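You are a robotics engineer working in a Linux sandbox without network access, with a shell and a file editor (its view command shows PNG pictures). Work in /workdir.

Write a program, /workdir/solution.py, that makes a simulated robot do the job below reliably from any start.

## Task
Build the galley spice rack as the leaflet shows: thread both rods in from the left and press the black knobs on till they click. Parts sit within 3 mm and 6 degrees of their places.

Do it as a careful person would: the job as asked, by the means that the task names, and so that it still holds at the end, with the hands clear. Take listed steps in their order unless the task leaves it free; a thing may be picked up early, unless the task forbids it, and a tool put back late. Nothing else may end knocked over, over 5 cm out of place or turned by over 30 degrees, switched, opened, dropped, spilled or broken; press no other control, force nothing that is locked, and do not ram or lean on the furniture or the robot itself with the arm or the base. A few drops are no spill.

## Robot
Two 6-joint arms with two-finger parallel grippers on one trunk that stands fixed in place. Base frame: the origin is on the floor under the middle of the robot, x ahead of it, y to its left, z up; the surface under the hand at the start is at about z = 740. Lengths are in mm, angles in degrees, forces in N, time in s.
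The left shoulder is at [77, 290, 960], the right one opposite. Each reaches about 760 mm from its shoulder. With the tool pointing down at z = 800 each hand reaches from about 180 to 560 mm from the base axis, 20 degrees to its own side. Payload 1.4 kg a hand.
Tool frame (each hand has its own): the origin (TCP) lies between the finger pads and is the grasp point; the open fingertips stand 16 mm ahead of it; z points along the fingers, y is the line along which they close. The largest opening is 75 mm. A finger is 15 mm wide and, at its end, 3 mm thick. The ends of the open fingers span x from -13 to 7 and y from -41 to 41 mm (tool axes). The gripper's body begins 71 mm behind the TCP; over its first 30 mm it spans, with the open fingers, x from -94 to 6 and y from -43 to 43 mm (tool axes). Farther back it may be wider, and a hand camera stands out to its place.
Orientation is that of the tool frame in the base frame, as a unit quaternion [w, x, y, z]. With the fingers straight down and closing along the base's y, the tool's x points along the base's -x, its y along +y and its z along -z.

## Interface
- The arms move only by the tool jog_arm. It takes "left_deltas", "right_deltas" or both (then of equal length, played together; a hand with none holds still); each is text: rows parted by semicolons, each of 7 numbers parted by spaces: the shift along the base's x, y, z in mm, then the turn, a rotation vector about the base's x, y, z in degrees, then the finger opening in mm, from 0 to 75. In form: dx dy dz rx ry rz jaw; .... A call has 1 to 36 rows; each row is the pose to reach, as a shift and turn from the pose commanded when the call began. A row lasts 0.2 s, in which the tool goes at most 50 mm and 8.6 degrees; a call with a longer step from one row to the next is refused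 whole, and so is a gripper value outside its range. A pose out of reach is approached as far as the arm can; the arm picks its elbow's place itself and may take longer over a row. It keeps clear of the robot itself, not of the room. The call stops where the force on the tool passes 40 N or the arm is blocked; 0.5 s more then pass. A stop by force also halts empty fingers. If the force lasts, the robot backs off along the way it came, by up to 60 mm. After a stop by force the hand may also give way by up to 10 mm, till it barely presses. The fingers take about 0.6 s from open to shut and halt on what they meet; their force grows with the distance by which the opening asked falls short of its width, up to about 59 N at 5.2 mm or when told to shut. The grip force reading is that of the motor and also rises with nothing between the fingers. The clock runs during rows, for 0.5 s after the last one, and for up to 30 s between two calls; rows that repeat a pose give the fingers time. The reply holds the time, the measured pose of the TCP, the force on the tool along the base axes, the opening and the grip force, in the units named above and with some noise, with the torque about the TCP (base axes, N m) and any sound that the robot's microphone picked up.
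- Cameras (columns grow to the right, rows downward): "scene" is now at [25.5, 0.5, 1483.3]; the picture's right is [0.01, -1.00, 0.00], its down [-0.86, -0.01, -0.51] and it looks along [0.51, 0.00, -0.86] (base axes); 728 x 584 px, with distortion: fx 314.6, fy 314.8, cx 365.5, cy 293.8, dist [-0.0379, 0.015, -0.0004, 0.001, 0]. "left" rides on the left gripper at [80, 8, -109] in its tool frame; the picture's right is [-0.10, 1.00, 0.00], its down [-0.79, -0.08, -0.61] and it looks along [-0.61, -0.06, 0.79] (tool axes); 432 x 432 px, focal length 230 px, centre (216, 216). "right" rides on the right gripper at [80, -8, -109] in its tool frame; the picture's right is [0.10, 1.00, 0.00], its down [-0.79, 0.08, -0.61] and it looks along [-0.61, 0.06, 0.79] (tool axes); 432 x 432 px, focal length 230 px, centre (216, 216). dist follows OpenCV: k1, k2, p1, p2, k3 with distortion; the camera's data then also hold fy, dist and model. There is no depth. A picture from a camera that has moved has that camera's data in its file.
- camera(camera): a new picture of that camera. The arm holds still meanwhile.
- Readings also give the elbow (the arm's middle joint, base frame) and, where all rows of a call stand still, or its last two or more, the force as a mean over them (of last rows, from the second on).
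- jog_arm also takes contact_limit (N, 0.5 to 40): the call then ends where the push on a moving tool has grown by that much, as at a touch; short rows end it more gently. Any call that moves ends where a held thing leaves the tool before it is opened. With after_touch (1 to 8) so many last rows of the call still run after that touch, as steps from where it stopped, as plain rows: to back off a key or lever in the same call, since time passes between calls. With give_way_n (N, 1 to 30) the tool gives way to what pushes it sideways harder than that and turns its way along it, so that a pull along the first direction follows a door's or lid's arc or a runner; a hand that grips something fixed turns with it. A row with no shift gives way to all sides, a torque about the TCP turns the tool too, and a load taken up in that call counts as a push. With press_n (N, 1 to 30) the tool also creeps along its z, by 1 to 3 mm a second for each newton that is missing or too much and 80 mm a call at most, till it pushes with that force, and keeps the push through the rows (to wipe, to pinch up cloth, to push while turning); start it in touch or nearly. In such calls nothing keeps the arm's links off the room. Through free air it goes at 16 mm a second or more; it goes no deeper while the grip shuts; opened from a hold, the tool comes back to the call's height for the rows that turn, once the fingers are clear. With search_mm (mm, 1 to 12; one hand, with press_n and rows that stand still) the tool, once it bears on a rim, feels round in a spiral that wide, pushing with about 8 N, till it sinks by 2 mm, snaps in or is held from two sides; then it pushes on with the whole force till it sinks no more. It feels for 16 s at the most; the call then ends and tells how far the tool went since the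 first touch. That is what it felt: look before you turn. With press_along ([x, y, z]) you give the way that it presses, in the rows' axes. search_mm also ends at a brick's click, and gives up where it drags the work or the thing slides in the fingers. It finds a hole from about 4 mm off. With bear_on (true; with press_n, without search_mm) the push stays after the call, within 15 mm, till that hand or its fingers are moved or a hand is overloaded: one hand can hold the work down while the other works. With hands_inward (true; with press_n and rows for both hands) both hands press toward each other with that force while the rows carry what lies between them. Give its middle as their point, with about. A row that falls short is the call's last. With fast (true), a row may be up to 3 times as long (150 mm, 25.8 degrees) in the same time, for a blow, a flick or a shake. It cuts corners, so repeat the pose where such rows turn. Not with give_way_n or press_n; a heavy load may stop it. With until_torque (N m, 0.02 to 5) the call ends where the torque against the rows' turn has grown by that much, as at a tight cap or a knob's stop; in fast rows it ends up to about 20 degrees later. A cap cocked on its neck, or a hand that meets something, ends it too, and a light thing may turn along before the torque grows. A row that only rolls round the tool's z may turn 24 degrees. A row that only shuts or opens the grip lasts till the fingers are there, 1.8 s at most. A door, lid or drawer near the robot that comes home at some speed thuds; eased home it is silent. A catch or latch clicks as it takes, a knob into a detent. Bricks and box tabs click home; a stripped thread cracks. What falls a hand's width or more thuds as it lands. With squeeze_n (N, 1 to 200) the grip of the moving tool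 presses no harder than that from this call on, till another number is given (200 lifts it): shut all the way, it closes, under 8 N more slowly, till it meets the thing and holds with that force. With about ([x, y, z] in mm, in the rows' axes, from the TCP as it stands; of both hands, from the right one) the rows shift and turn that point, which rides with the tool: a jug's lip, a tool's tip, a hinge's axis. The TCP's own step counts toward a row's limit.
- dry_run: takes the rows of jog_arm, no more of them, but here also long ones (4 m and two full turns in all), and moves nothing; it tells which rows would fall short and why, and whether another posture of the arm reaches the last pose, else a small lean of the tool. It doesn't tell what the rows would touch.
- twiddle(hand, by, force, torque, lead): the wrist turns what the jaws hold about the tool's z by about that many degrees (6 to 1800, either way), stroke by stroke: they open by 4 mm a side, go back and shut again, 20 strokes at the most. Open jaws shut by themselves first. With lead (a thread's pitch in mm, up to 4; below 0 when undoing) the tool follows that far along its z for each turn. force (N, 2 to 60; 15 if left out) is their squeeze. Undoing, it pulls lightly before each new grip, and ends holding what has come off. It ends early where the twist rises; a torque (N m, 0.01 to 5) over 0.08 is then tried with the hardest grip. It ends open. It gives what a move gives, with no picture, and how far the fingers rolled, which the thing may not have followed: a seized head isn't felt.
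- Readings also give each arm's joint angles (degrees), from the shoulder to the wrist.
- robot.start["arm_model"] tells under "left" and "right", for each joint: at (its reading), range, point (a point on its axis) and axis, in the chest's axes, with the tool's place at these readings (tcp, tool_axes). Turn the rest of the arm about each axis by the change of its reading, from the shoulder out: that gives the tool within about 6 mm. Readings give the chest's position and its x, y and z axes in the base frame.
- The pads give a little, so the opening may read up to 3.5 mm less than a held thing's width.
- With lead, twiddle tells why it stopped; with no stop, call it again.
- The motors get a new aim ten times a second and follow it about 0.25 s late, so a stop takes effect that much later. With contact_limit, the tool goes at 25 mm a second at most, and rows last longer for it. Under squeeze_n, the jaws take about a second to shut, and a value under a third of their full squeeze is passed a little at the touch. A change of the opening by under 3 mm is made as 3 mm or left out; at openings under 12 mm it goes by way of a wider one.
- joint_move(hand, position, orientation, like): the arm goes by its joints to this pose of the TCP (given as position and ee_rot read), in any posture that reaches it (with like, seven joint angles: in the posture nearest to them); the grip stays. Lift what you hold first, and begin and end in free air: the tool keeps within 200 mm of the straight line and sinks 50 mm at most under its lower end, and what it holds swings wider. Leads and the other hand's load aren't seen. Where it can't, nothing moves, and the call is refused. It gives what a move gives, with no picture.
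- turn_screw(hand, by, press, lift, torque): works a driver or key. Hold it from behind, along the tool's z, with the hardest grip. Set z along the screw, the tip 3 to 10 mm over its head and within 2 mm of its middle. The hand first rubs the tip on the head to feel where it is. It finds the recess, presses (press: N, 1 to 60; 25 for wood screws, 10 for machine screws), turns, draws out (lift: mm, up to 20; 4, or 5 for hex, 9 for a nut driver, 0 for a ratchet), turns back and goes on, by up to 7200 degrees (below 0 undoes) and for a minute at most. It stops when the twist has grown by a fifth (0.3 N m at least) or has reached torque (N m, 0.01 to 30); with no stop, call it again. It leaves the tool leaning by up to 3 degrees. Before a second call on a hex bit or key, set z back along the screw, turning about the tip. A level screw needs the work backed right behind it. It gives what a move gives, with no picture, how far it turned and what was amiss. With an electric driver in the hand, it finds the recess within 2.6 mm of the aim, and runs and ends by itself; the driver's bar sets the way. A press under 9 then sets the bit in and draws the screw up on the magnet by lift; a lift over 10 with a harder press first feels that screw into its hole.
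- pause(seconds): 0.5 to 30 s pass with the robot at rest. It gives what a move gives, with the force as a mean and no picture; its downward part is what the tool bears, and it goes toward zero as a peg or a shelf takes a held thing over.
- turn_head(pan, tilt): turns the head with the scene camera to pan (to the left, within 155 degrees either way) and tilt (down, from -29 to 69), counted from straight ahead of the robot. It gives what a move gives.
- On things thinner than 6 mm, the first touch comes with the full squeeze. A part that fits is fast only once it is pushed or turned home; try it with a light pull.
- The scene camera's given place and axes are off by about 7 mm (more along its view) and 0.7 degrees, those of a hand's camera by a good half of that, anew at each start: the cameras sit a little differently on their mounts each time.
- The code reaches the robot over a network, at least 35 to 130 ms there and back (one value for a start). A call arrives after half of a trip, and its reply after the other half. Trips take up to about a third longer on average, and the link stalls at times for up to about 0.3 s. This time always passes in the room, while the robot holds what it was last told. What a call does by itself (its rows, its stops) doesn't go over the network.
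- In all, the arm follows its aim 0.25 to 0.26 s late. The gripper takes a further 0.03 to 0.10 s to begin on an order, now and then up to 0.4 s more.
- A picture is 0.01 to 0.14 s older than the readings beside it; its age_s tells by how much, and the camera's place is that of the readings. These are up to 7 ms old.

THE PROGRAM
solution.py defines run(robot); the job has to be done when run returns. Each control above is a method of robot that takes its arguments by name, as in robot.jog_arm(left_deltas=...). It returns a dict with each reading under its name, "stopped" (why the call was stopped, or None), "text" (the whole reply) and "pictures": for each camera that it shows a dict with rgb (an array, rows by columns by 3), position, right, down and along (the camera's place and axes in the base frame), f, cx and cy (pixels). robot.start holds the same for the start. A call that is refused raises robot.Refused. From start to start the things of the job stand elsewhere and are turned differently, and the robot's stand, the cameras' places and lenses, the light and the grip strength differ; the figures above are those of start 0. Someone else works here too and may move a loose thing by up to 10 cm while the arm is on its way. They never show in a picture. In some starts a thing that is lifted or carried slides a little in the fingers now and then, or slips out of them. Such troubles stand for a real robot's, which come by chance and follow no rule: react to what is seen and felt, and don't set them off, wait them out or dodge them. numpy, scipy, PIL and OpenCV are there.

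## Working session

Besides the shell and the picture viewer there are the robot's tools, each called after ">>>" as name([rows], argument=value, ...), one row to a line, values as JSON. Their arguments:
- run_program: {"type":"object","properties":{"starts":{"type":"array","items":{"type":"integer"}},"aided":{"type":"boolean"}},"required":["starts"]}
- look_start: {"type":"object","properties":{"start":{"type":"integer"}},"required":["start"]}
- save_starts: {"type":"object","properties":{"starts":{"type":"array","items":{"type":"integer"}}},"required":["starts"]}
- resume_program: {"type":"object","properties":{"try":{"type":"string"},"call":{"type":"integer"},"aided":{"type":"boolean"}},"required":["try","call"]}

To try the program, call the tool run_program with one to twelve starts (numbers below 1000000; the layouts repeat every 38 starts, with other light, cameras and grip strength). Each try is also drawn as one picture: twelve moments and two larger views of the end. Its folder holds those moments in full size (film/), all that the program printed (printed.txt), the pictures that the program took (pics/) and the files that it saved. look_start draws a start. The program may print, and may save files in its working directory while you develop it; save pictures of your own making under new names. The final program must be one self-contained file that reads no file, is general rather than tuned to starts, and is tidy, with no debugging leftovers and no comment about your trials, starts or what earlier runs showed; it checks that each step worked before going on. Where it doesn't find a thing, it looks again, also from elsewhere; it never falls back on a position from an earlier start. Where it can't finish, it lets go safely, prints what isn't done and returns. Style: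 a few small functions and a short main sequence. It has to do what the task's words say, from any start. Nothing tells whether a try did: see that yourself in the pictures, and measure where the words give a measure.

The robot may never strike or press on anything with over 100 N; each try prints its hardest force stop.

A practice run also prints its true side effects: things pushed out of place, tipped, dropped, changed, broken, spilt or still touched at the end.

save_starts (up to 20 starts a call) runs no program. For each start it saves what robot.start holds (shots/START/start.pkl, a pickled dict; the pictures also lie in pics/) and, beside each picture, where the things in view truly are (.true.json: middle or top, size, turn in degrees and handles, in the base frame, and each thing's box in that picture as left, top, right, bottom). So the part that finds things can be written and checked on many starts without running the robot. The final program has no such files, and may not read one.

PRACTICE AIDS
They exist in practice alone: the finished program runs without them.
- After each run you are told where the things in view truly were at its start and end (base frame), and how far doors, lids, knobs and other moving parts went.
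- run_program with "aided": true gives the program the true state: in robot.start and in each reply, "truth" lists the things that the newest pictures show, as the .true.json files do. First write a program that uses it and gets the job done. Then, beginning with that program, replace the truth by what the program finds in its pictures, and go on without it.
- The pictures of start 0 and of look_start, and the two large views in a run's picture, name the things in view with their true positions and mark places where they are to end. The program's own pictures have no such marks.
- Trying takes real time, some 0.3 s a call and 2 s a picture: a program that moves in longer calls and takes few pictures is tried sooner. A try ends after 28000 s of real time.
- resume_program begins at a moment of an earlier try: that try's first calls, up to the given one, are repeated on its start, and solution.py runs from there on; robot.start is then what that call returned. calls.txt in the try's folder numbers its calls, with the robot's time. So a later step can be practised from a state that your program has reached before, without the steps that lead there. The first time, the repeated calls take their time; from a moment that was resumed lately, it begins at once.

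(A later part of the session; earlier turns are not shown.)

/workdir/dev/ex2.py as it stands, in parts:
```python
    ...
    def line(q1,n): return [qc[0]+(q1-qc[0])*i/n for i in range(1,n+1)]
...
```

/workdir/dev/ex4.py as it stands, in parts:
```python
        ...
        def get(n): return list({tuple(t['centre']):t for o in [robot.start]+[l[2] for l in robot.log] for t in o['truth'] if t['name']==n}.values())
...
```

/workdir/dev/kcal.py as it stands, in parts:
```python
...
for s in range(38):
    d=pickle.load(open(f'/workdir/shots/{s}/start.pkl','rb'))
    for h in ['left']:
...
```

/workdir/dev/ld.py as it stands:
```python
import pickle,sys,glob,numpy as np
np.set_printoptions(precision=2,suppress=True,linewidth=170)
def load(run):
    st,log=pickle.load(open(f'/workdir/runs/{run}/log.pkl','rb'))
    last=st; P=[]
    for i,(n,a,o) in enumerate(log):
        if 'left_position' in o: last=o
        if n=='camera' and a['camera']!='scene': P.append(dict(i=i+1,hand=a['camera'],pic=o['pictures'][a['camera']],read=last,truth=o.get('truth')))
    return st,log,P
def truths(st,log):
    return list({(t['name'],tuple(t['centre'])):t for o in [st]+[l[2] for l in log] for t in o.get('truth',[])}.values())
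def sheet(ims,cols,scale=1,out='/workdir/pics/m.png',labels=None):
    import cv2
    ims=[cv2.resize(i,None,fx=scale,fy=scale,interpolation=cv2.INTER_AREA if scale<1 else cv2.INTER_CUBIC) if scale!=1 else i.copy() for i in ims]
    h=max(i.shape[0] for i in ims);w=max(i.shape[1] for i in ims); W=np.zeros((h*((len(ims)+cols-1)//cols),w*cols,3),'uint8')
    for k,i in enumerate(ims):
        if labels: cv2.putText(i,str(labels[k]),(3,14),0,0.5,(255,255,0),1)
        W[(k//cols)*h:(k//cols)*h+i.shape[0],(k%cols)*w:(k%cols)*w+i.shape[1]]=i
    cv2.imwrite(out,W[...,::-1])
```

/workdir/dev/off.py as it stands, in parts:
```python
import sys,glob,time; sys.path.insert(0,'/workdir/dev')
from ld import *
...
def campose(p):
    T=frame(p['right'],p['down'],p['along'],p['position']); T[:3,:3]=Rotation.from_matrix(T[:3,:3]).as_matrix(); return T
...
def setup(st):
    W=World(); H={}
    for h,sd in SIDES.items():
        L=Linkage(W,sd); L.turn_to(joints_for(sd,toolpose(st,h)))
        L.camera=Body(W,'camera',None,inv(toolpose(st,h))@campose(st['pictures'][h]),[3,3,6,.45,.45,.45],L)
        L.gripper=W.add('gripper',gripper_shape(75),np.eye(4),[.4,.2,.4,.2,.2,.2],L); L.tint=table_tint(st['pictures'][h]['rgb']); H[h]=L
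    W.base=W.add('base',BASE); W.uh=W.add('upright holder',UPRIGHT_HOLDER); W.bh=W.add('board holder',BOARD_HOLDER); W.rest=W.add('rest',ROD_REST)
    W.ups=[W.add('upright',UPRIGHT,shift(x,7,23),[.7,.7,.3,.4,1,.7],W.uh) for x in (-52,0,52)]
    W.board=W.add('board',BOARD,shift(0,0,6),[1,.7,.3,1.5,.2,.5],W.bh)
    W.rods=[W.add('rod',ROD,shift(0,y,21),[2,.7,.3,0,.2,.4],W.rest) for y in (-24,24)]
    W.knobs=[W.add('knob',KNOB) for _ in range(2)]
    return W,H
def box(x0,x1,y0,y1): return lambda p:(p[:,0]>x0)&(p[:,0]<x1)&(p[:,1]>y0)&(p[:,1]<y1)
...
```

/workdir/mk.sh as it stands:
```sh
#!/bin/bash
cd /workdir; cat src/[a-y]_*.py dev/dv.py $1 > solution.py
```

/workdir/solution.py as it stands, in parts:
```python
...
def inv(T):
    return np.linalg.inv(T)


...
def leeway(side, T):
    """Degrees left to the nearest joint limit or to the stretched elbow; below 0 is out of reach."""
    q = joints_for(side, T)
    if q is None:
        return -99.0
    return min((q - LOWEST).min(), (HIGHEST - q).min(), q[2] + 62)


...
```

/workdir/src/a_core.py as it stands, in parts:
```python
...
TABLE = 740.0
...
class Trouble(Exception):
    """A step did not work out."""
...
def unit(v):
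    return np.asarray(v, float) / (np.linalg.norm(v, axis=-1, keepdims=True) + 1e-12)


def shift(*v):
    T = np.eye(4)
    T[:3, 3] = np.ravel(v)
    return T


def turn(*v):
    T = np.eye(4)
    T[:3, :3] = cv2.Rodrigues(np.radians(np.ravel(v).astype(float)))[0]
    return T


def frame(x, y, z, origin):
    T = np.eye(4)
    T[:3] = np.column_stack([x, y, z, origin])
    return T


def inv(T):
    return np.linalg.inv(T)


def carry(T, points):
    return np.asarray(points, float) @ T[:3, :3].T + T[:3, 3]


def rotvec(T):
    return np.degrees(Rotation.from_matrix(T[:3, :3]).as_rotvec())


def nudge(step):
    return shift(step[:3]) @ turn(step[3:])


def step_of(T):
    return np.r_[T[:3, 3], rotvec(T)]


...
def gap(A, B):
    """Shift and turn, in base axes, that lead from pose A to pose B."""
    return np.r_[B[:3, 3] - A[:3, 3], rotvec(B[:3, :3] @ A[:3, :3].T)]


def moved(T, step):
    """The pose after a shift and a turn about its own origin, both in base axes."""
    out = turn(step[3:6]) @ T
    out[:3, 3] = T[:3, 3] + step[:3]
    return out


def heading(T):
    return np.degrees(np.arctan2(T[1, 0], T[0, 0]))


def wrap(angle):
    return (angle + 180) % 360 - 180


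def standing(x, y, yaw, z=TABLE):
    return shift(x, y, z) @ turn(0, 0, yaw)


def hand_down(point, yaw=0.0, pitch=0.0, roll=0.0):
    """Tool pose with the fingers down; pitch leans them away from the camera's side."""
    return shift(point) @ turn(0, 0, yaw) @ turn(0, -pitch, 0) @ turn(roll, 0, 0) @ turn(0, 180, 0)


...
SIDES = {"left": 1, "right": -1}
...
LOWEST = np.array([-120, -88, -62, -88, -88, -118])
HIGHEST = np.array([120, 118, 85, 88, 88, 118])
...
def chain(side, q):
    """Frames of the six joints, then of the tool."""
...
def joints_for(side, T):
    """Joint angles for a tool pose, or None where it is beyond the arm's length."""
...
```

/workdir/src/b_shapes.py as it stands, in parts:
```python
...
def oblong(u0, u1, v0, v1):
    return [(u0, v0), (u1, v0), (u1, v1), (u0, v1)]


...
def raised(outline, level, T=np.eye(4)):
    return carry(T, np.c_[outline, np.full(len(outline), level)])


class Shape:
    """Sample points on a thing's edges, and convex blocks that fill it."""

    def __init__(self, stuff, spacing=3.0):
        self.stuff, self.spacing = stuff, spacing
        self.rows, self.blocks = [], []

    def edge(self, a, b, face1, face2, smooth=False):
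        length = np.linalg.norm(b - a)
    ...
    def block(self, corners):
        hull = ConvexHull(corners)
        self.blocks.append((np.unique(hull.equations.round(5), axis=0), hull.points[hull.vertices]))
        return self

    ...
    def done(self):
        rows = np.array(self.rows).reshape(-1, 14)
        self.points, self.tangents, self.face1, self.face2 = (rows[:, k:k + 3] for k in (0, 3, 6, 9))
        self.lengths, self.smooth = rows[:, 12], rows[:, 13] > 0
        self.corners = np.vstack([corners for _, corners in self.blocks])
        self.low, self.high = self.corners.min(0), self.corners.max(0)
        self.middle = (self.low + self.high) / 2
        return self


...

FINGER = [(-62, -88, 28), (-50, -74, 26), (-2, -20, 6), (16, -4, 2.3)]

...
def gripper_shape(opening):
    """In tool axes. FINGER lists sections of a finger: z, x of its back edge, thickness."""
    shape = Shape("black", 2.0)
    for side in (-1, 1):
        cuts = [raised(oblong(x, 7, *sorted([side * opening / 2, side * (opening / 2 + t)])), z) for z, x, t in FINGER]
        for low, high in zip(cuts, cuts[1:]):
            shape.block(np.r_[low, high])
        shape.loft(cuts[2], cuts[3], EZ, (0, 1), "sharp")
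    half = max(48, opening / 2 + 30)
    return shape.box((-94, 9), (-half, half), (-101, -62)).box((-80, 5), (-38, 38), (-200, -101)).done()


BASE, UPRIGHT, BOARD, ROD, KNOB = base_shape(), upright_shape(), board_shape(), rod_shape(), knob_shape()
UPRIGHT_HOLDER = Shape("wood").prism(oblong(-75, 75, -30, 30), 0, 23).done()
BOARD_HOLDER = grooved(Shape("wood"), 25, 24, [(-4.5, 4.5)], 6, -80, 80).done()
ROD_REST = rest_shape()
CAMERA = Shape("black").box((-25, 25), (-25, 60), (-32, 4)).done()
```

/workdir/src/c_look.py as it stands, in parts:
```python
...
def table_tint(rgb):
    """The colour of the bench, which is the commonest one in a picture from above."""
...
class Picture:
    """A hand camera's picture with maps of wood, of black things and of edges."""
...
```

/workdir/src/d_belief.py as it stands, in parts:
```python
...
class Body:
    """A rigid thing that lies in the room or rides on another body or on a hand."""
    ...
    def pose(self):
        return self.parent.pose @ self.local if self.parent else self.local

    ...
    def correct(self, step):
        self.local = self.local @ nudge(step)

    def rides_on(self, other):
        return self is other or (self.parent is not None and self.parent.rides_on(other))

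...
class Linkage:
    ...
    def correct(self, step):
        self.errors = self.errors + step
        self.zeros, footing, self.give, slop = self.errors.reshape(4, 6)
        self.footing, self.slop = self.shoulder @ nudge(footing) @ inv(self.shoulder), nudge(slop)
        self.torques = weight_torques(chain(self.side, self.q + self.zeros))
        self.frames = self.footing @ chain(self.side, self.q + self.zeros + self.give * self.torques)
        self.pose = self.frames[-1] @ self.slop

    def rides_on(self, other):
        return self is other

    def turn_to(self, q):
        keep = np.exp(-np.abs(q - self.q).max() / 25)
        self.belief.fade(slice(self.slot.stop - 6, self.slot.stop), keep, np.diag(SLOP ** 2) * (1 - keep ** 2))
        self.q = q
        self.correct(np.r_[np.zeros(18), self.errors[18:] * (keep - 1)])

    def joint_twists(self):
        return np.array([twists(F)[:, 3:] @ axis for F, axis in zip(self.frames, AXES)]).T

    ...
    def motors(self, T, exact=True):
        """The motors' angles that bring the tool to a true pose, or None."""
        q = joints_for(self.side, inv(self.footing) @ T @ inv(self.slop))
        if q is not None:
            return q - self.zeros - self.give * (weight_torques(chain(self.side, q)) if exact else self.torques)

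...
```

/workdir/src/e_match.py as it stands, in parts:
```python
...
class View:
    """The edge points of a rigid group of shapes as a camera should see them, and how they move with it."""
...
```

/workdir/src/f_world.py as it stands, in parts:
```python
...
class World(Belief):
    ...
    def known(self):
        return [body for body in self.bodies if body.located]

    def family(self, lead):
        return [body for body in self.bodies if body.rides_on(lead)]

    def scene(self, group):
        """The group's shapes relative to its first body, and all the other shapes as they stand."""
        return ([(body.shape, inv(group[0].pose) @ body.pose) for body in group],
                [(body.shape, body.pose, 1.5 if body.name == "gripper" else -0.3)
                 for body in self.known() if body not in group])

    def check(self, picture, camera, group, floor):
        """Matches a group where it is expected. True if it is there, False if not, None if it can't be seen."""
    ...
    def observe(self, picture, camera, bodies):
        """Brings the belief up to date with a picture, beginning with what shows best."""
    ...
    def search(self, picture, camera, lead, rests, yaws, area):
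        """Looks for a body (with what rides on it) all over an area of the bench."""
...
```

View /workdir/pics/m.png

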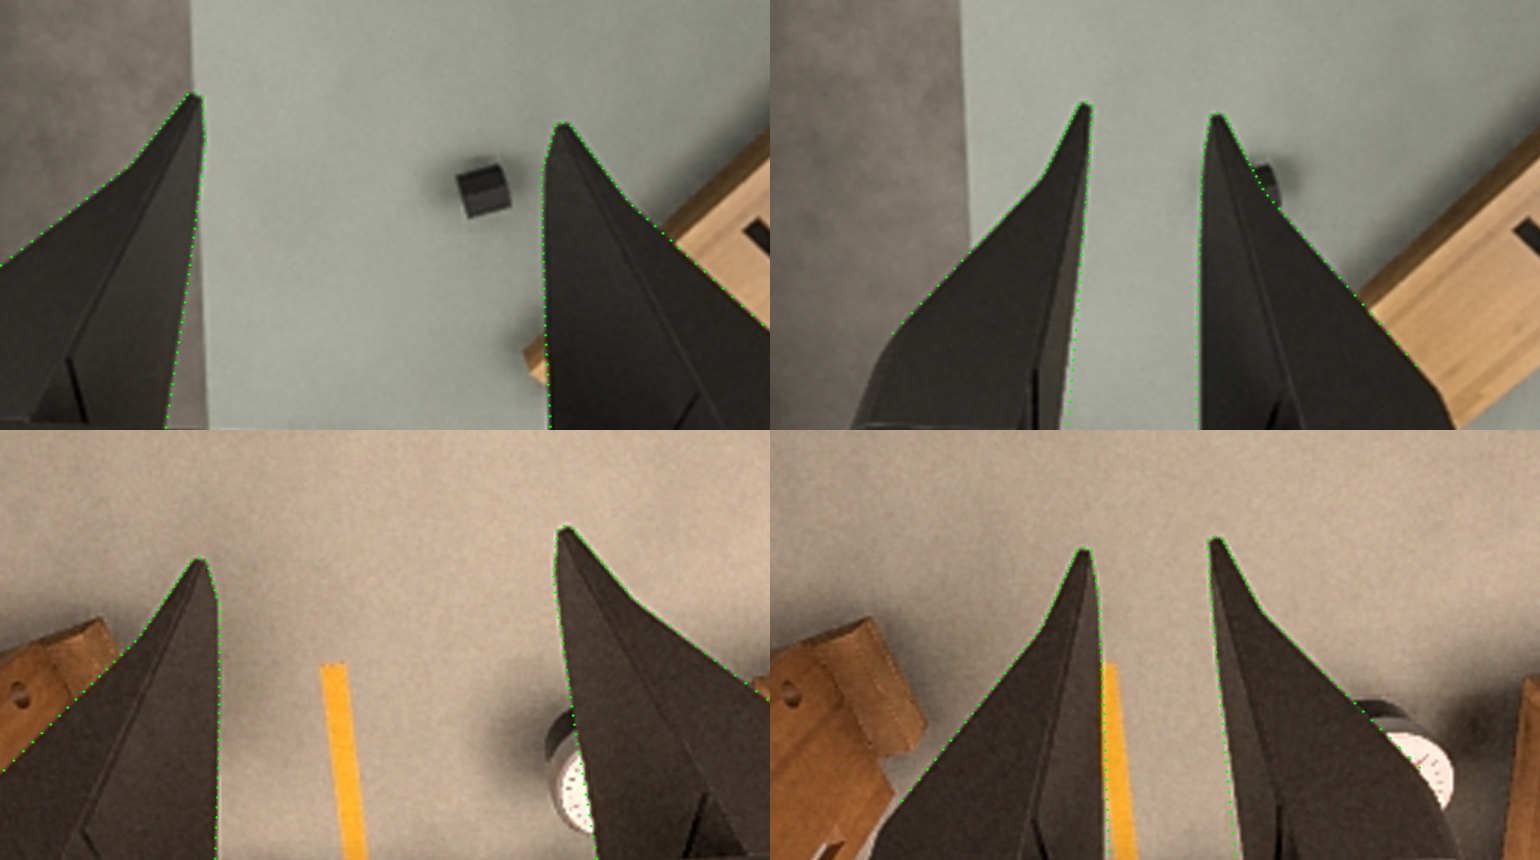

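```bash
cd /workdir && python3 - <<'EOF'
s=open('/workdir/src/b_shapes.py').read()
s=s.replace("FINGER = [(-62, -88, 28), (-50, -74, 26), (-2, -20, 6), (16, -4, 2.3)]","FINGER = [(-64, -60, 28), (-50, -48, 23.8), (-11, -25.8, 7.6), (16, -6.8, 2.8)]").replace("raised(oblong(x, 7, *sorted","raised(oblong(x, 6.8, *sorted")
open('/workdir/src/b_shapes.py','w').write(s)
EOF
cat > /tmp/f.py <<'EOF'
import sys; sys.path.insert(0,'/workdir/dev')
from off import *
ims=[]
for s in (0,2,3,11,17,22,32,34):
    p=pickle.load(open(f'/workdir/shots/{s}/start.pkl','rb'))['pictures']['scene']; C=campose(p)
    X,Y=np.meshgrid(np.arange(950,-50,-3.),np.arange(750,-750,-3.),indexing='ij'); Q=carry(inv(C),np.c_[X.ravel(),Y.ravel(),np.full(X.size,740.)])
    uv=cv2.projectPoints(Q,np.zeros(3),np.zeros(3),np.array([[p['f'],0,p['cx']],[0,p.get('fy',p['f']),p['cy']],[0,0,1.]]),np.array(p.get('dist',[0]*5),float))[0].reshape(*X.shape,2).astype('float32')
    im=cv2.remap(p['rgb'],uv,None,cv2.INTER_LINEAR)
    for x in range(0,950,100): cv2.line(im,(0,(950-x)//3),(14,(950-x)//3),(255,255,0)); cv2.putText(im,str(x),(16,(950-x)//3+4),0,.35,(255,255,0))
    for y in range(-600,700,200): cv2.line(im,((750-y)//3,333),((750-y)//3,320),(255,255,0)); cv2.putText(im,str(y),((750-y)//3-10,316),0,.35,(255,255,0))
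    ims.append(im)
sheet(ims,3,labels=(0,2,3,11,17,22,32,34))
EOF
python3 /tmp/f.py
```

```text
(no output)
```

View /workdir/pics/m.png

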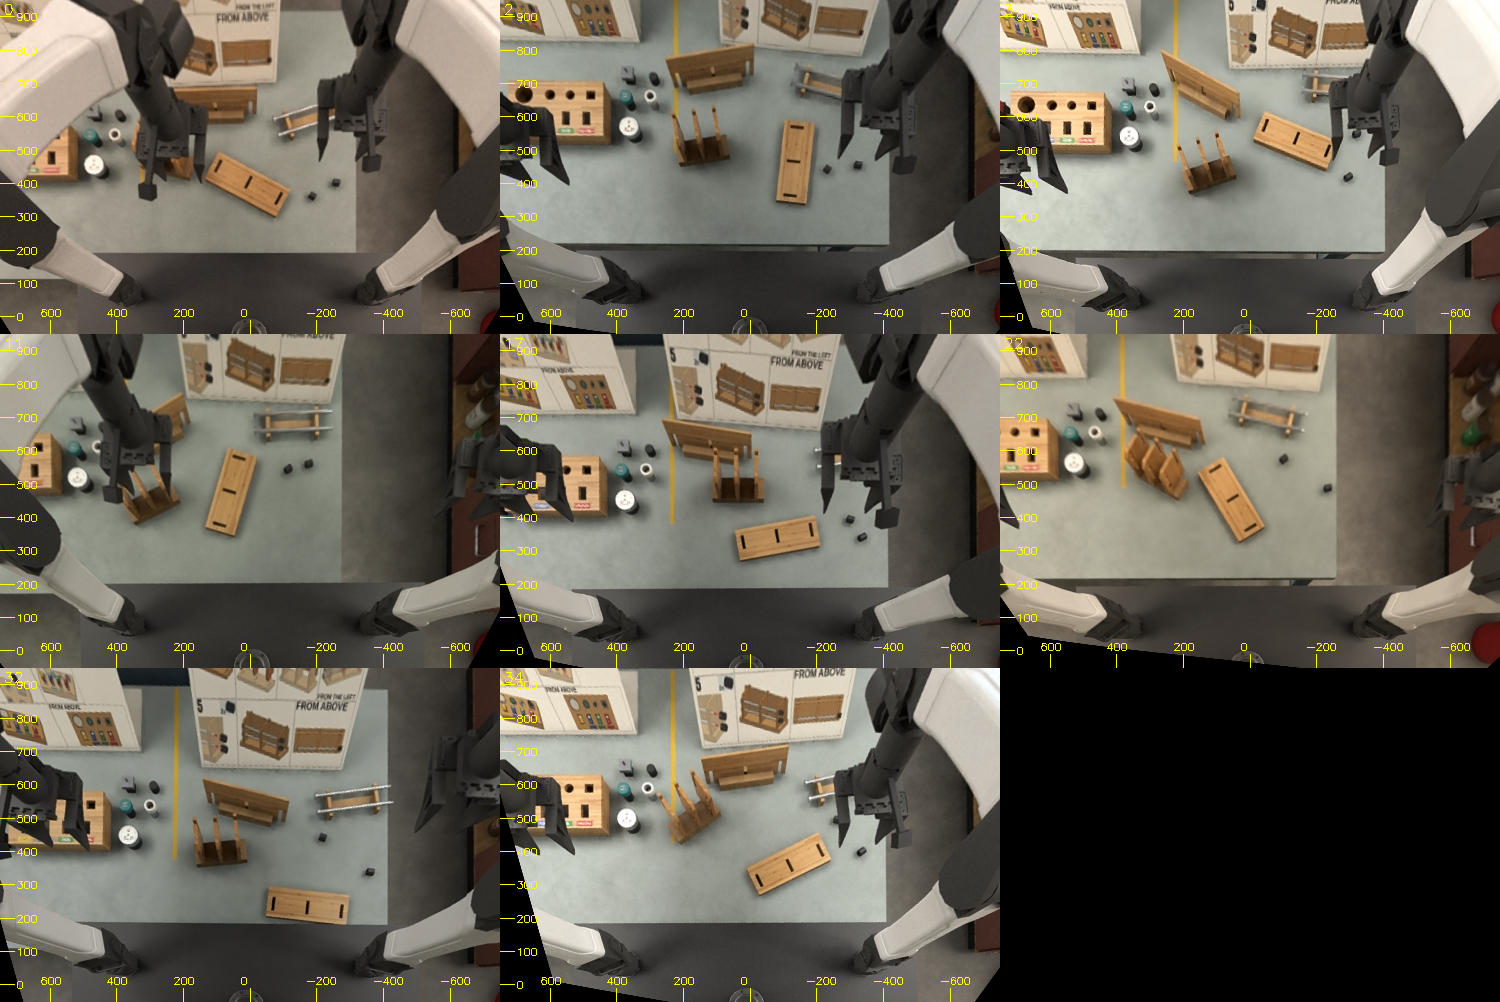

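```bash
cd /workdir && cat > /tmp/f.py <<'EOF'
import sys; sys.path.insert(0,'/workdir/dev')
from off import *
L=pickle.load(open('/workdir/dev/layouts.pkl','rb'))
import json
for s in range(38):
    ts=[t for f in glob.glob(f'/workdir/shots/{s}/**/*.true.json',recursive=True) for t in (lambda j: j if isinstance(j,list) else j.get('things',[]))(json.load(open(f)))]+L[s]
    lf={(tuple(t['centre']),tuple(t['size']),t['yaw']) for t in ts if 'leaf' in t['name']}
    b=[t for t in ts if t['name']=='rack back board'][0]; r=max([t for t in ts if 'rod' in t['name']],key=lambda t:t['centre'][0]); g=[t['centre'][:2] for t in ts if 'gauge' in t['name']][:1]
    print(s,b['centre'][:2],b['yaw'],r['centre'][:2],r['yaw'],g,[l for l in lf if l[0][1]<250])
EOF
python3 /tmp/f.py; cat dev/t2.py | head -40
```

```text
0 [598.0, 96.0] -89.0 [605.0, -177.0] -72.0 [[430.0, 440.0]] []
1 [551.0, 167.0] -111.0 [597.0, -258.0] -97.0 [[430.0, 390.0]] []
2 [691.0, 105.0] -80.0 [691.0, -240.0] -105.0 [[530.0, 340.0]] []
3 [667.0, 127.0] -118.0 [723.0, -275.0] -94.0 [[530.0, 340.0]] []
4 [553.0, 44.0] -76.0 [597.0, -238.0] -96.0 [[430.0, 390.0]] []
5 [576.0, 29.0] -98.0 [614.0, -269.0] -75.0 [[430.0, 340.0]] []
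6 [573.0, 62.0] -124.0 [600.0, -292.0] -116.0 [[430.0, 340.0]] []
7 [604.0, 94.0] -81.0 [607.0, -183.0] -93.0 [[430.0, 390.0]] []
8 [613.0, 116.0] -70.0 [643.0, -192.0] -93.0 [[430.0, 390.0]] []
9 [544.0, 153.0] -72.0 [592.0, -168.0] -88.0 [[430.0, 390.0]] []
10 [579.0, 129.0] -98.0 [638.0, -220.0] -114.0 [] []
11 [601.0, 279.0] -59.0 [671.0, -121.0] -88.0 [[480.0, 490.0]] []
12 [628.0, 82.0] -109.0 [618.0, -221.0] -87.0 [[480.0, 390.0]] []
13 [591.0, 97.0] -68.0 [595.0, -209.0] -116.0 [[430.0, 390.0]] []
14 [610.0, 147.0] -75.0 [641.0, -167.0] -106.0 [[480.0, 440.0]] []
15 [548.0, 152.0] -88.0 [614.0, -203.0] -90.0 [[430.0, 390.0]] []
16 [549.0, 91.0] -58.0 [592.0, -175.0] -99.0 [[430.0, 440.0]] []
17 [590.0, 100.0] -99.0 [595.0, -308.0] -82.0 [[430.0, 340.0]] []
18 [582.0, -26.0] -71.0 [608.0, -296.0] -94.0 [[430.0, 290.0]] []
19 [562.0, 180.0] -117.0 [607.0, -194.0] -110.0 [[430.0, 440.0]] []
20 [561.0, 153.0] -103.0 [618.0, -131.0] -88.0 [[430.0, 390.0]] []
21 [624.0, 123.0] -96.0 [680.0, -167.0] -101.0 [[480.0, 390.0]] []
22 [636.0, 236.0] -104.0 [705.0, -69.0] -104.0 [[530.0, 490.0]] []
23 [556.0, 221.0] -98.0 [604.0, -93.0] -79.0 [[480.0, 440.0]] []
24 [622.0, 105.0] -93.0 [659.0, -169.0] -94.0 [[480.0, 440.0]] []
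25 [631.0, 12.0] -98.0 [648.0, -248.0] -90.0 [[480.0, 340.0]] []
26 [509.0, 149.0] -92.0 [609.0, -157.0] -77.0 [[430.0, 390.0]] []
27 [604.0, 113.0] -100.0 [627.0, -246.0] -97.0 [[480.0, 390.0]] []
28 [676.0, 7.0] -92.0 [629.0, -283.0] -78.0 [[480.0, 340.0]] []
29 [600.0, 241.0] -72.0 [584.0, -143.0] -100.0 [[430.0, 490.0]] []
30 [618.0, 79.0] -108.0 [575.0, -168.0] -94.0 [[430.0, 390.0]] []
31 [591.0, 65.0] -77.0 [614.0, -203.0] -90.0 [[430.0, 390.0]] []
32 [524.0, 6.0] -104.0 [578.0, -305.0] -82.0 [[430.0, 340.0]] []
33 [587.0, 208.0] -75.0 [590.0, -224.0] -100.0 [[430.0, 440.0]] []
34 [621.0, 2.0] -82.0 [618.0, -281.0] -77.0 [[480.0, 340.0]] []
35 [561.0, 10.0] -116.0 [597.0, -310.0] -97.0 [[430.0, 340.0]] []
36 [604.0, 135.0] -85.0 [622.0, -138.0] -79.0 [[430.0, 390.0]] []
37 [535.0, 53.0] -74.0 [599.0, -217.0] -82.0 [[480.0, 440.0]] []
import pickle,sys,json; sys.path.insert(0,'/workdir/src')
from a_core import *
np.set_printoptions(precision=2,suppress=True,linewidth=160)
st,log=pickle.load(open('runs/004_start4/log.pkl','rb'))
for n,a,o in log[::7]:
    if 'left_position' not in o: continue
    for h in SIDES:
        w,*v=o[h+'_ee_rot']; T=shift(o[h+'_position']); T[:3,:3]=Rotation.from_quat([*v,w]).as_matrix()
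        q=joints_for(SIDES[h],T); print(q,o[h+'_joint angles'],np.abs(gap(chain(SIDES[h],q)[-1],T)).max())
L={}
for s in range(38):
    T={}
    for c in ['scene','left','right']:
        for t in json.load(open(f'shots/{s}/pics/000_{c}.true.json'))['things']: T[(t['name'],tuple(t['centre']))]=t
    L[s]=list(T.values())
pickle.dump(L,open('dev/layouts.pkl','wb'))
for s in range(38):
    b=[t for t in L[s] if t['name']=='rack back board'][0]
    B=standing(*b['centre'][:2],b['yaw'])
    o=f"{s} {b['centre'][:2]} {b['yaw']} "
    for h in SIDES:
        for cam in (0,180):
          for u in (-45,45):
            if (h,u) not in (('left',-45),('right',45)): continue
            ok=[]
            for pitch in range(-60,61,5):
                G=B@hand_down([u,0,91-12],cam,pitch)
                if min(leeway(SIDES[h],G),leeway(SIDES[h],shift(0,0,30)@G))>3: ok.append(pitch)
            o+=f"{h[0]}{cam}:{(min(ok),max(ok),len(ok)) if ok else '-'} "
    print(o)
```

```bash
cd /workdir && cat > /tmp/f.py <<'EOF'
import sys; sys.path.insert(0,'/workdir/dev')
from off import *
for run in ['010_start4','010_start9','010_start16']:
    st,log,P=load(run)
    print([{k:v for k,v in t.items() if k!='box'} for t in truths(st,log) if 'leaf' in t['name'] or 'panel' in t['name']])
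st,log,P=load('010_start9'); print(log[3][2]['text']); print(log[3][2].keys()); print(log[3][2]['right_position'],log[3][2]['right_ee_rot'])
EOF
python3 /tmp/f.py
```

```text
[{'name': 'switch panel', 'centre': [470.0, 585.0, 765.0], 'size': [260.0, 150.0, 51.0], 'yaw': -90.0, 'tilt': 0, 'foot_top_z': [740.0, 791.0]}, {'name': 'leaflet', 'centre': [772.0, 57.0, 873.0], 'size': [420.0, 193.0, 265.0], 'yaw': -83.0, 'tilt': 0, 'foot_top_z': [740.0, 1005.0]}]
[{'name': 'switch panel', 'centre': [470.0, 585.0, 765.0], 'size': [260.0, 150.0, 51.0], 'yaw': -90.0, 'tilt': 0, 'foot_top_z': [740.0, 791.0]}, {'name': 'leaflet', 'centre': [750.0, -138.0, 873.0], 'size': [420.0, 193.0, 265.0], 'yaw': -90.0, 'tilt': 0, 'foot_top_z': [740.0, 1005.0]}]
[{'name': 'switch panel', 'centre': [470.0, 635.0, 765.0], 'size': [260.0, 150.0, 51.0], 'yaw': -90.0, 'tilt': 0, 'foot_top_z': [740.0, 791.0]}, {'name': 'leaflet', 'centre': [773.0, 53.0, 873.0], 'size': [420.0, 193.0, 265.0], 'yaw': -94.0, 'tilt': 0, 'foot_top_z': [740.0, 1005.0]}]
t: 7.7
left_position: [251.9, 381.7, 1000.9]
left_ee_rot: [0.004, 0.003, 1.0, 0.003]
left_wrist_force: [0.5, 1.4, -0.4]
left_mean force: [0.59, 1.61, 0.1]
left_wrist_torque: [0.03, -0.02, -0.1]
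left_gripper_width: 75.0
left_grip_force: 0.0
left_joint angles: [-19.0, -5.3, 0.0, 104.8, 79.9, 90.2, -19.3]
left_elbow: [55.8, 299.1, 1222.9]
right_position: [252.7, -379.8, 1000.9]
right_ee_rot: [0.003, 0.003, 1.0, -0.002]
right_wrist_force: [1.3, 0.6, -0.5]
right_mean force: [1.14, 0.71, 0.43]
right_wrist_torque: [-0.05, -0.04, -0.08]
right_gripper_width: 75.0
right_grip_force: 0.1
right_joint angles: [-18.7, -5.1, 0.0, 104.6, 80.0, 90.0, -18.3]
right_elbow: [57.0, -299.0, 1223.0]
right joints allow a turn about the tool's z of: [150.0, -100.0]
chest position: [-0.1, 0.0, 960.1]
chest axes: [[1.0, 0.0, 0.0], [0.0, 1.0, 0.0], [0.0, 0.0, 1.0]]
head pan, tilt: [-1.9, 60.9]
dict_keys(['stopped', 'text', 't', 'left_position', 'left_ee_rot', 'left_wrist_force', 'left_mean force', 'left_wrist_torque', 'left_gripper_width', 'left_grip_force', 'left_joint angles', 'left_elbow', 'right_position', 'right_ee_rot', 'right_wrist_force', 'right_mean force', 'right_wrist_torque', 'right_gripper_width', 'right_grip_force', 'right_joint angles', 'right_elbow', "right joints allow a turn about the tool's z of", 'chest position', 'chest axes', 'head pan, tilt', 'truth', 'pictures'])
[252.7, -379.8, 1000.9] [0.003, 0.003, 1.0, -0.002]
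```

```bash
cd /workdir
cat > src/g_hand.py <<'EOF'


# ---------------------------------------------------------------- keeping clear

def distances(points, shape):
    """For each point how far it is from a shape at least; below 0 inside."""
    return np.min([(points @ planes[:, :3].T + planes[:, 3]).max(1) for planes, _ in shape.blocks], 0)


def separation(movers, things, enough=40.0):
    """The least distance between two lists of placed shapes, up to what is enough."""
    least = enough
    for (a, A), (b, B) in itertools.product(movers, things):
        relative = inv(B) @ A
        corners = carry(relative, a.corners)
        if np.maximum(corners.min(0) - b.high, b.low - corners.max(0)).max() < least:
            least = min(least, max(min(distances(carry(relative, a.probes), b).min(),
                                       distances(carry(inv(relative), b.probes), a).min()), -99))
    return least


def line(A, B, step):
    """Poses from A (left out) to B, at most this many mm and half as many degrees apart."""
    way = gap(A, B)
    n = int(max(np.linalg.norm(way[:3]), 2 * np.linalg.norm(way[3:])) / step) + 1
    return [moved(A, way * k / n) for k in range(1, n + 1)]


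def sweep(a, b, step):
    n = int(np.abs(b - a).max() / step) + 1
    return [a + (b - a) * k / n for k in range(1, n + 1)]


# ---------------------------------------------------------------- moving an arm

STIFFNESS = np.array([80, 80, 80, 10, 10, 10]) * np.pi / 180
SHAKE = np.array([0.85, 1.95, -1.6, 1.7, 1.5, 1.35])
FADING = (1, -1, 0.85, -0.75, 0.68, -0.6, 0.5, -0.4, 0)


def drive(paths, speed=1.0, **options):
    """Commands lists of motor angles, one list for each hand. False if the robot stopped on the way."""
    hands, rows = list(paths), []
    last = [hand.aim for hand in hands]
    for angles in zip(*paths.values()):
        ways = [gap(T, chain(hand.side, q)[-1]) for hand, q, T in zip(hands, angles, last)]
        n = int(max(max(np.linalg.norm(w[:3]) / 48, np.linalg.norm(w[3:]) / 8.3) for w in ways) / speed) + 1
        rows += [[moved(T, w * k / n) for T, w in zip(last, ways)] for k in range(1, n + 1)]
        last = rows[-1]
    while rows:
        n = -(-len(rows) // -(-len(rows) // 36))
        while any(np.linalg.norm(gap(hand.aim, T)[3:]) > 170 for row in rows[:n] for hand, T in zip(hands, row)):
            n -= 1
        texts = {hand.name + "_deltas": ";".join(" ".join(f"{v:.3f}" for v in (*gap(hand.aim, row[k]), hand.jaw))
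                                                 for row in rows[:n]) for k, hand in enumerate(hands)}
        reply = hands[0].robot.jog_arm(**texts, **options)
        for hand in (hands[0], hands[0].other):
            hand.take(reply)
        for hand, T in zip(hands, rows[n - 1]):
            hand.aim = hand.reading if reply["stopped"] else T
        if reply["stopped"]:
            for hand in hands:
                hand.wish = hand.q
            return False
        rows = rows[n:]
    return True


class Hand(Linkage):
    """An arm with its gripper and camera. All poses that it is given are true ones."""

    def __init__(self, robot, world, name):
        super().__init__(world, SIDES[name])
        self.robot, self.world, self.name = robot, world, name
        self.other = self.load = None
        self.gripper = world.add("gripper", None, np.eye(4), [0.3, 0.15, 0.3, 0.1, 0.1, 0.1], self)
        self.take(robot.start)
        self.aim, self.wish, self.jaw = self.reading, self.q, self.width
        self.bias = np.array([0, -0.2, -0.2, 0, 0, 0])
        shot = robot.start["pictures"][name]
        mount = inv(self.reading) @ frame(shot["right"], shot["down"], shot["along"], shot["position"])
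        self.camera = Body(world, "camera", CAMERA, nudge(step_of(mount)), [3, 3, 6, 0.45, 0.45, 0.45], self)
        self.tint = table_tint(shot["rgb"])

    def take(self, reply):
        w, *v = reply[self.name + "_ee_rot"]
        self.reading = shift(reply[self.name + "_position"])
        self.reading[:3, :3] = Rotation.from_quat([*v, w]).as_matrix()
        self.width, self.reply = reply[self.name + "_gripper_width"], reply
        self.gripper.shape = gripper_shape(round(self.width))
        self.turn_to(joints_for(self.side, self.reading))

    def angles(self, T):
        q = self.motors(T)
        if q is None:
            raise Trouble(f"a pose is beyond the {self.name} arm's reach")
        return q

    def frames_at(self, q):
        return self.footing @ chain(self.side, q + self.zeros + self.give * self.torques)

    @property
    def goal(self):
        """The true pose that was last aimed at."""
        return self.frames_at(self.wish)[-1] @ self.slop

    def parts(self, q, jaw=None, load=True):
        frames = self.frames_at(q)
        parts = [(gripper_shape(round(self.width if jaw is None else jaw)), frames[6]),
                 (CAMERA, frames[6] @ self.camera.local), (WRIST, frames[3]), (FOREARM, frames[2])]
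        held = self.world.family(self.load) if load and self.load else []
        return parts + [(body.shape, frames[6] @ inv(self.pose) @ body.pose) for body in held]

    def obstacles(self, ignore=()):
        things = [(body.shape, body.pose) for body in self.world.known()
                  if body not in ignore and not body.rides_on(self) and body is not self.other.gripper]
        return things + self.other.parts(self.other.q, load=False) + self.world.fixtures

    def clearance(self, T, things, jaw=None, margin=3):
        """How far the arm would be from the things at this pose; far below 0 if it is out of reach."""
        return separation(self.parts(self.motors(T, False), jaw), things) if self.leeway(T) > margin else -99

    def route(self, goal):
        """A way through joint space that keeps clear of everything, or None."""
        things, start = self.obstacles(), self.wish
        ends = [separation(self.parts(q), things) for q in (start, goal)]
        neutral = np.array([0, -10, 0, 70, 0, 0])
        lifts = [lambda q: q, lambda q: q + [0, -4, -6, 10, 0, 0], lambda q: q + [0, -10, -10, 20, 0, 0],
                 lambda q: q + (neutral - q) * [0, 0.5, 0.5, 0.5, 0, 0], lambda q: q + (neutral - q) * [0, 1, 1, 1, 1, 0]]
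        vias = [[lifts[i](start), lifts[j](goal)] for i, j in sorted(itertools.product(range(5), repeat=2), key=sum)]
        vias += [[start + RANDOM.normal(0, 15, 6), goal + RANDOM.normal(0, 15, 6)] for _ in range(60)]
        for via in vias:
            stops = [start, *np.clip(via, LOWEST + 2, HIGHEST - 2), goal]
            path = [q for a, b in zip(stops, stops[1:]) if (a != b).any() for q in sweep(a, b, 3)]
            needs = [min(22, *(c - 2 + 0.6 * np.abs(q - end).max() for c, end in zip(ends, (start, goal)))) for q in path]
            if all(separation(self.parts(path[k]), things, 23) > needs[k] for k in RANDOM.permutation(len(path))):
                return path or [goal]

    def run(self, path, speed=1.0, fade=FADING):
        """Follows motor angles, then shakes the joints' friction off."""
        self.wish = path[-1]
        return drive({self: [q + self.bias for q in path + [path[-1] + SHAKE * f for f in fade]]}, speed)

    def travel(self, T, jaw=None):
        """Goes to a pose through free air."""
        self.jaw = self.jaw if jaw is None else jaw
        path = self.route(self.angles(T))
        if path is None:
            raise Trouble(f"the {self.name} arm finds no clear way")
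        if not self.run(path[::-2][::-1], 0.6 if self.load else 0.9):
            raise Trouble(f"the {self.name} arm was stopped on its way")
        self.bias = self.bias + 0.5 * np.clip(self.wish - self.q, -1.5, 1.5)

    def poise(self, T, tolerance=0.8):
        """Makes a small move in free air, until the tool is where it should be."""
        for _ in range(4):
            self.run([self.angles(P) for P in line(self.goal, T, 15)], 0.5)
            miss = gap(self.pose, T)
            if np.linalg.norm(miss[:3]) < tolerance and np.linalg.norm(miss[3:]) < tolerance / 2:
                break
            self.bias = self.bias + 0.6 * np.clip(self.wish - self.q, -1.5, 1.5)

    def lean(self, force):
        """By how much the joints must be commanded past their places to push with this force at the TCP."""
        return self.joint_twists().T @ np.r_[force, np.cross(self.pose[:3, 3], force) * np.pi / 180] * 0.18 / np.pi / STIFFNESS

    def creep(self, T, step=2.0, hum=0.7, force=np.zeros(3)):
        """Goes slowly along a line with the joints trembling, so that the arm gives way like a soft spring."""
        path = [self.angles(P) for P in line(self.goal, T, step)]
        path += [path[-1]] * (3 + len(path) % 2)
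        self.wish = path[-1]
        shakes = [hum * (-1) ** k for k in range(len(path))] + [-0.62, 0.55, -0.45, 0]
        path += [path[-1]] * 4
        push = self.lean(force)
        return drive({self: [q + self.bias + SHAKE * f + push * min(1, (k + 1) / 4)
                             for k, (q, f) in enumerate(zip(path, shakes))]})

    def grip(self, jaw, **options):
        self.jaw = jaw
        drive({self: [joints_for(self.side, self.aim)] * 3}, **options)
        return self.width

    def look(self):
        """Takes a picture. Tells for each body in view whether it is where it was thought to be."""
        self.picture = Picture(self.robot.camera(camera=self.name)["pictures"][self.name], self.tint)
        bodies = [body for body in self.world.known() if body.name != "gripper"]
        if self.width > 70 and not self.load:
            self.world.check(self.picture, self.camera, [self.gripper], FLOOR * 2)
        return self.world.observe(self.picture, self.camera, bodies)

    def vantages(self, target, ranges, count=400):
        """Clear poses from which the camera has a point in the free part of its picture."""
        things, mount = self.obstacles(), self.camera.local
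        for _ in range(count):
            T = hand_down([0, 0, 0], RANDOM.uniform(-120, 120) - 25 * self.side, RANDOM.uniform(-25, 50), RANDOM.uniform(-35, 35))
            sight = (T @ mount)[:3, :3] @ unit([RANDOM.uniform(-0.15, 0.15), -0.48, 1])
            T[:3, 3] = target - sight * RANDOM.uniform(*ranges) - T[:3, :3] @ mount[:3, 3]
            if sight[2] < -0.35 and self.clearance(T, things, margin=6) > 25:
                yield T
EOF
python3 - <<'EOF'
s=open('/workdir/src/b_shapes.py').read()
s=s.replace('''        self.middle = (self.low + self.high) / 2
''','''        self.middle = (self.low + self.high) / 2
        self.probes = np.vstack([self.corners, self.points[::3]] + [spanned(c) for _, c in self.blocks if not self.rows])
''').replace('''class Shape:''','''def spanned(corners):
    """Points on the lines between the corners of a block."""
    return np.vstack([np.linspace(a, b, 6)[1:-1] for a, b in itertools.combinations(corners, 2)])


class Shape:''')
s=s.replace('''CAMERA = Shape("black").box((-25, 25), (-25, 60), (-32, 4)).done()
''','''CAMERA = Shape("black").box((-25, 25), (-25, 60), (-32, 4)).done()
WRIST = Shape("black").box((-35, 105), (-38, 38), (-38, 45)).done()
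FOREARM = Shape("black").box((0, 250), (-38, 38), (10, 95)).done()
''')
open('/workdir/src/b_shapes.py','w').write(s)
s=open('/workdir/src/a_core.py').read()
s=s.replace('''def inv(T):
    return np.linalg.inv(T)
''','''def inv(T):
    out = np.eye(4)
    out[:3, :3] = T[:3, :3].T
    out[:3, 3] = -T[:3, 3] @ T[:3, :3]
    return out
''')
open('/workdir/src/a_core.py','w').write(s)
EOF
cat > src/h_survey.py <<'EOF'


# ---------------------------------------------------------------- finding the things

def slab(*ranges):
    return Shape("").box(*ranges).done(), np.eye(4)


def leaflets(foot):
    """They stand behind the parts and lean back."""
    return Shape("").box((0, 300), (-900, 900), (0, 300)).done(), shift(foot, 0, TABLE) @ turn(0, 24, 0)


BENCH = slab((100, 1000), (-900, 900), (600, TABLE))
ROBOT = [slab((-200, 150), (-460, 460), (850, 892)), slab((-100, 70), (-70, 70), (850, 1600))]


def around(centre, radius):
    return lambda spots: np.linalg.norm(spots[:, :2] - centre[:2], axis=1) < radius


def rests(shape):
    """The ways in which a thing lies on the bench."""
    return [standing(0, 0, 0, TABLE + (9.4 if shape is KNOB else 0))]


class Workshop:
    """The robot's two hands and the things of the job."""

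    def __init__(self, robot):
        self.world = world = World()
        self.left, self.right = self.hands = [Hand(robot, world, name) for name in SIDES]
        self.left.other, self.right.other = self.right, self.left
        world.fixtures = [slab((100, 1000), (-900, 900), (600, 850)), leaflets(630), *ROBOT]
        self.base = world.add("base", BASE)
        self.holders = [world.add(*named) for named in (("upright holder", UPRIGHT_HOLDER),
                                                        ("board holder", BOARD_HOLDER), ("rod rest", ROD_REST))]
        self.uprights = [world.add("upright", UPRIGHT, shift(x, 7, 23), [0.7, 0.7, 0.3, 0.4, 1, 0.7], self.holders[0])
                         for x in (-52, 0, 52)]
        self.board = world.add("back board", BOARD, shift(0, 0, 6), [1.5, 0.7, 0.3, 1.5, 0.2, 0.5], self.holders[1])
        self.rods = [world.add("rod", ROD, shift(0, y, 21), [3, 0.7, 0.3, 0, 0.2, 0.4], self.holders[2]) for y in (-24, 24)]
        self.knobs = [world.add("knob", KNOB) for _ in range(2)]


def park(hand):
    hand.travel(hand_down([240, 370 * hand.side, 1010]), jaw=None if hand.load else 75)


def view(hand, target, ranges, merit, among=12):
    """Goes to the best of some vantage points and looks."""
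    poses = list(itertools.islice(hand.vantages(np.asarray(target, float), ranges), among))
    for T in sorted(poses, key=merit, reverse=True)[:3]:
        if hand.route(hand.angles(T)):
            hand.travel(T)
            return hand.look()
    raise Trouble(f"the {hand.name} camera can't get a view")


def steepness(hand, target):
    return lambda T: unit((T @ hand.camera.local)[:3, 3] - target)[2]


def novelty(hand, body):
    """How unsure the camera's place would be at a pose."""
    def merit(T):
        saved = hand.q
        hand.q = hand.angles(T)
        hand.correct(0)
        spread = hand.world.spread(hand.camera, body)
        hand.q = saved
        hand.correct(0)
        return np.sqrt(np.diag(spread) @ [1, 1, 1, 9, 9, 9])
    return merit


def find(hand, body, centre, radius, yaws=range(0, 360, 12)):
    """Searches the bench round a point, from one place after another, and confirms the find from a second place."""
    for attempt in range(7):
        aside = turn(0, 0, 120 * attempt)[:3, 0] * radius * (0.5 if attempt > 1 else 0)
        target = np.r_[centre[:2], TABLE + 20] + aside
        view(hand, target, (260, 340) if body.shape is KNOB else (330, 420), steepness(hand, target))
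        if hand.world.search(hand.picture, hand.camera, body, rests(body.shape), yaws, around(centre, radius)):
            eye = unit(hand.camera.pose[:3, 3] - body.middle)
            if view(hand, body.middle, (230, 330), lambda T: -abs(unit((T @ hand.camera.local)[:3, 3] - body.middle) @ eye - 0.88)).get(body):
                return
            body.found = False
    raise Trouble(f"the {body.name} was not found")


def calibrate(hand, body):
    """Looks at a body from all sorts of postures, which brings out the arm's errors."""
    for _ in range(5):
        view(hand, body.middle, (240, 380), novelty(hand, body))


def survey(shop):
    left, right = shop.hands
    for hand in shop.hands:
        park(hand)
    find(right, shop.base, np.array([390, -50]), 260)
    calibrate(right, shop.base)
    find(right, shop.holders[2], np.array([620, -190]), 230, range(-150, -29, 12))
    for knob in shop.knobs:
        find(right, knob, np.array([440, -240]), 250, range(0, 180, 20))
    park(right)
    calibrate(left, shop.base)
    find(left, shop.holders[0], np.array([420, 160]), 230)
    find(left, shop.holders[1], np.array([600, 120]), 240, range(-180, 0, 12))
    park(left)
    farthest = max(carry(body.pose, body.shape.corners)[:, 0].max() for body in shop.world.known() if body.name != "gripper")
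    shop.world.fixtures = [BENCH, leaflets(farthest + 10), *ROBOT]
EOF
cat > dev/dv.py <<'EOF'


# ================================================================ development harness
import pickle, time, sys, os, traceback
np.set_printoptions(precision=2,suppress=True,linewidth=170)
class Rec:
    def __init__(s,r): s.r=r; s.start=r.start; s.log=[]; s.Refused=r.Refused; s.truth={}; s.n0=0
    def __getstate__(s): return {'n0':s.n0+len(s.log)}
    def __setstate__(s,d): s.__dict__.update(d)
    def __getattr__(s,n):
        f=getattr(s.r,n)
        def g(**k):
            o=f(**k); s.log.append((n,k,o))
            if o.get('stopped'): print('   STOP',s.n,n,o['stopped'])
            for l in o['text'].split('\n'):
                if 'sound' in l or 'hear' in l or 'click' in l or 'thud' in l: print('   SOUND',s.n,l)
            return o
        return g
    @property
    def n(s): return s.n0+len(s.log)
    def save(s): pickle.dump((s.start,s.log),open('log.pkl','wb'))
def overlay(rgb,pic,C,W,s=2):
    im=cv2.resize(rgb,None,fx=s,fy=s,interpolation=cv2.INTER_CUBIC)
    for b in W.known():
        v=View(pic,C,b.pose,*W.scene([b]))
        for p,ba,o in zip((v.uv+.5)*s-.5,v.bare,v.outline): cv2.circle(im,(int(round(p[0]*8)),int(round(p[1]*8))),5,(0,255,0) if ba else (0,255,255) if o else (255,0,255),-1,cv2.LINE_AA,3)
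    return im
_look=Hand.look
def look(s,*a,**k):
    flush(); o=_look(s,*a,**k); os.makedirs('ov',exist_ok=True)
    print(f'  look {s.robot.n} {s.name[0]}',end=' '); flush(True)
    cv2.imwrite(f'ov/{s.robot.n:03d}.jpg',overlay(s.robot.log[-1][2]['pictures'][s.name]['rgb'],s.picture,s.camera.pose,s.world)[:700,:,::-1],[1,92])
    return o
Hand.look=look
def flush(force=False):
    if LOG or force: print(' '.join(f'{l[0][:9]}{"*" if l[1]>1 else ""}:{l[2]:.2f}/{l[3]:.0f}/{np.linalg.norm(l[4][:3]):.1f}' if l[0]!='search' else f'    search {l[1]}{l[2][:4]}' for l in LOG).replace('np.float64',''))
    del LOG[:]
SHAPES={k:v for k,v in globals().items() if isinstance(v,Shape)}
class Pk(pickle.Pickler):
    def persistent_id(s,o):
        if isinstance(o,Shape):
            for k,v in SHAPES.items():
                if v is o: return ('S',k)
        if isinstance(o,Picture): return ('N',None)
        if isinstance(o,type) and o.__name__ in ('Workshop','World','Hand','Body','Rec','Shape'): return ('S',o.__name__)
class Up(pickle.Unpickler):
    def persistent_load(s,p): return globals()[p[1]] if p[0]=='S' else None
def checkpoint(shop,name):
    flush(); print(f'== {name} at call {shop.left.robot.n} t={shop.left.reply["t"]} cpu={time.process_time():.0f}')
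    for h in shop.hands: h.reply={k:v for k,v in h.reply.items() if k!='pictures'}
    Pk(open(f'ck_{name}.pkl','wb')).dump(shop)
def restore(robot,path):
    shop=Up(open(path,'rb')).load(); n0=shop.left.robot.n0; robot.n0=n0
    for h in shop.hands: h.robot=robot
    return shop
def show(T): return np.r_[T[:3,3],rotvec(T)]
def truth(shop,name):
    o=shop.left.robot.camera(camera='scene'); return [(t['centre'],t['yaw'],t['tilt']) for t in o.get('truth',[]) if name in t['name']]
def run(robot):
    robot=Rec(robot)
    try: main(robot)
    except Exception: flush(); print(traceback.format_exc())
    finally: flush(); robot.save()
EOF
cat > dev/e1.py <<'EOF'
def main(robot):
    shop=Workshop(robot); survey(shop); checkpoint(shop,'survey')
    tr=list({(t['name'],tuple(t['centre'])):t for o in [l[2] for l in robot.log] for t in o.get('truth',[])}.values())
    for h in shop.hands: print(h.errors[:18],h.bias)
    for b in shop.world.known():
        if b.name=='gripper' or not tr: continue
        t=min(tr,key=lambda t:np.linalg.norm(b.middle-t['centre'])); print(b.name,t['name'],b.middle-t['centre'],round(wrap(heading(b.pose)-t['yaw']),1))
EOF
./mk.sh dev/e1.py; python3 -c "
import time;t=time.time()
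import solution;print(time.time()-t)"
```

```text
0.6261341571807861
```

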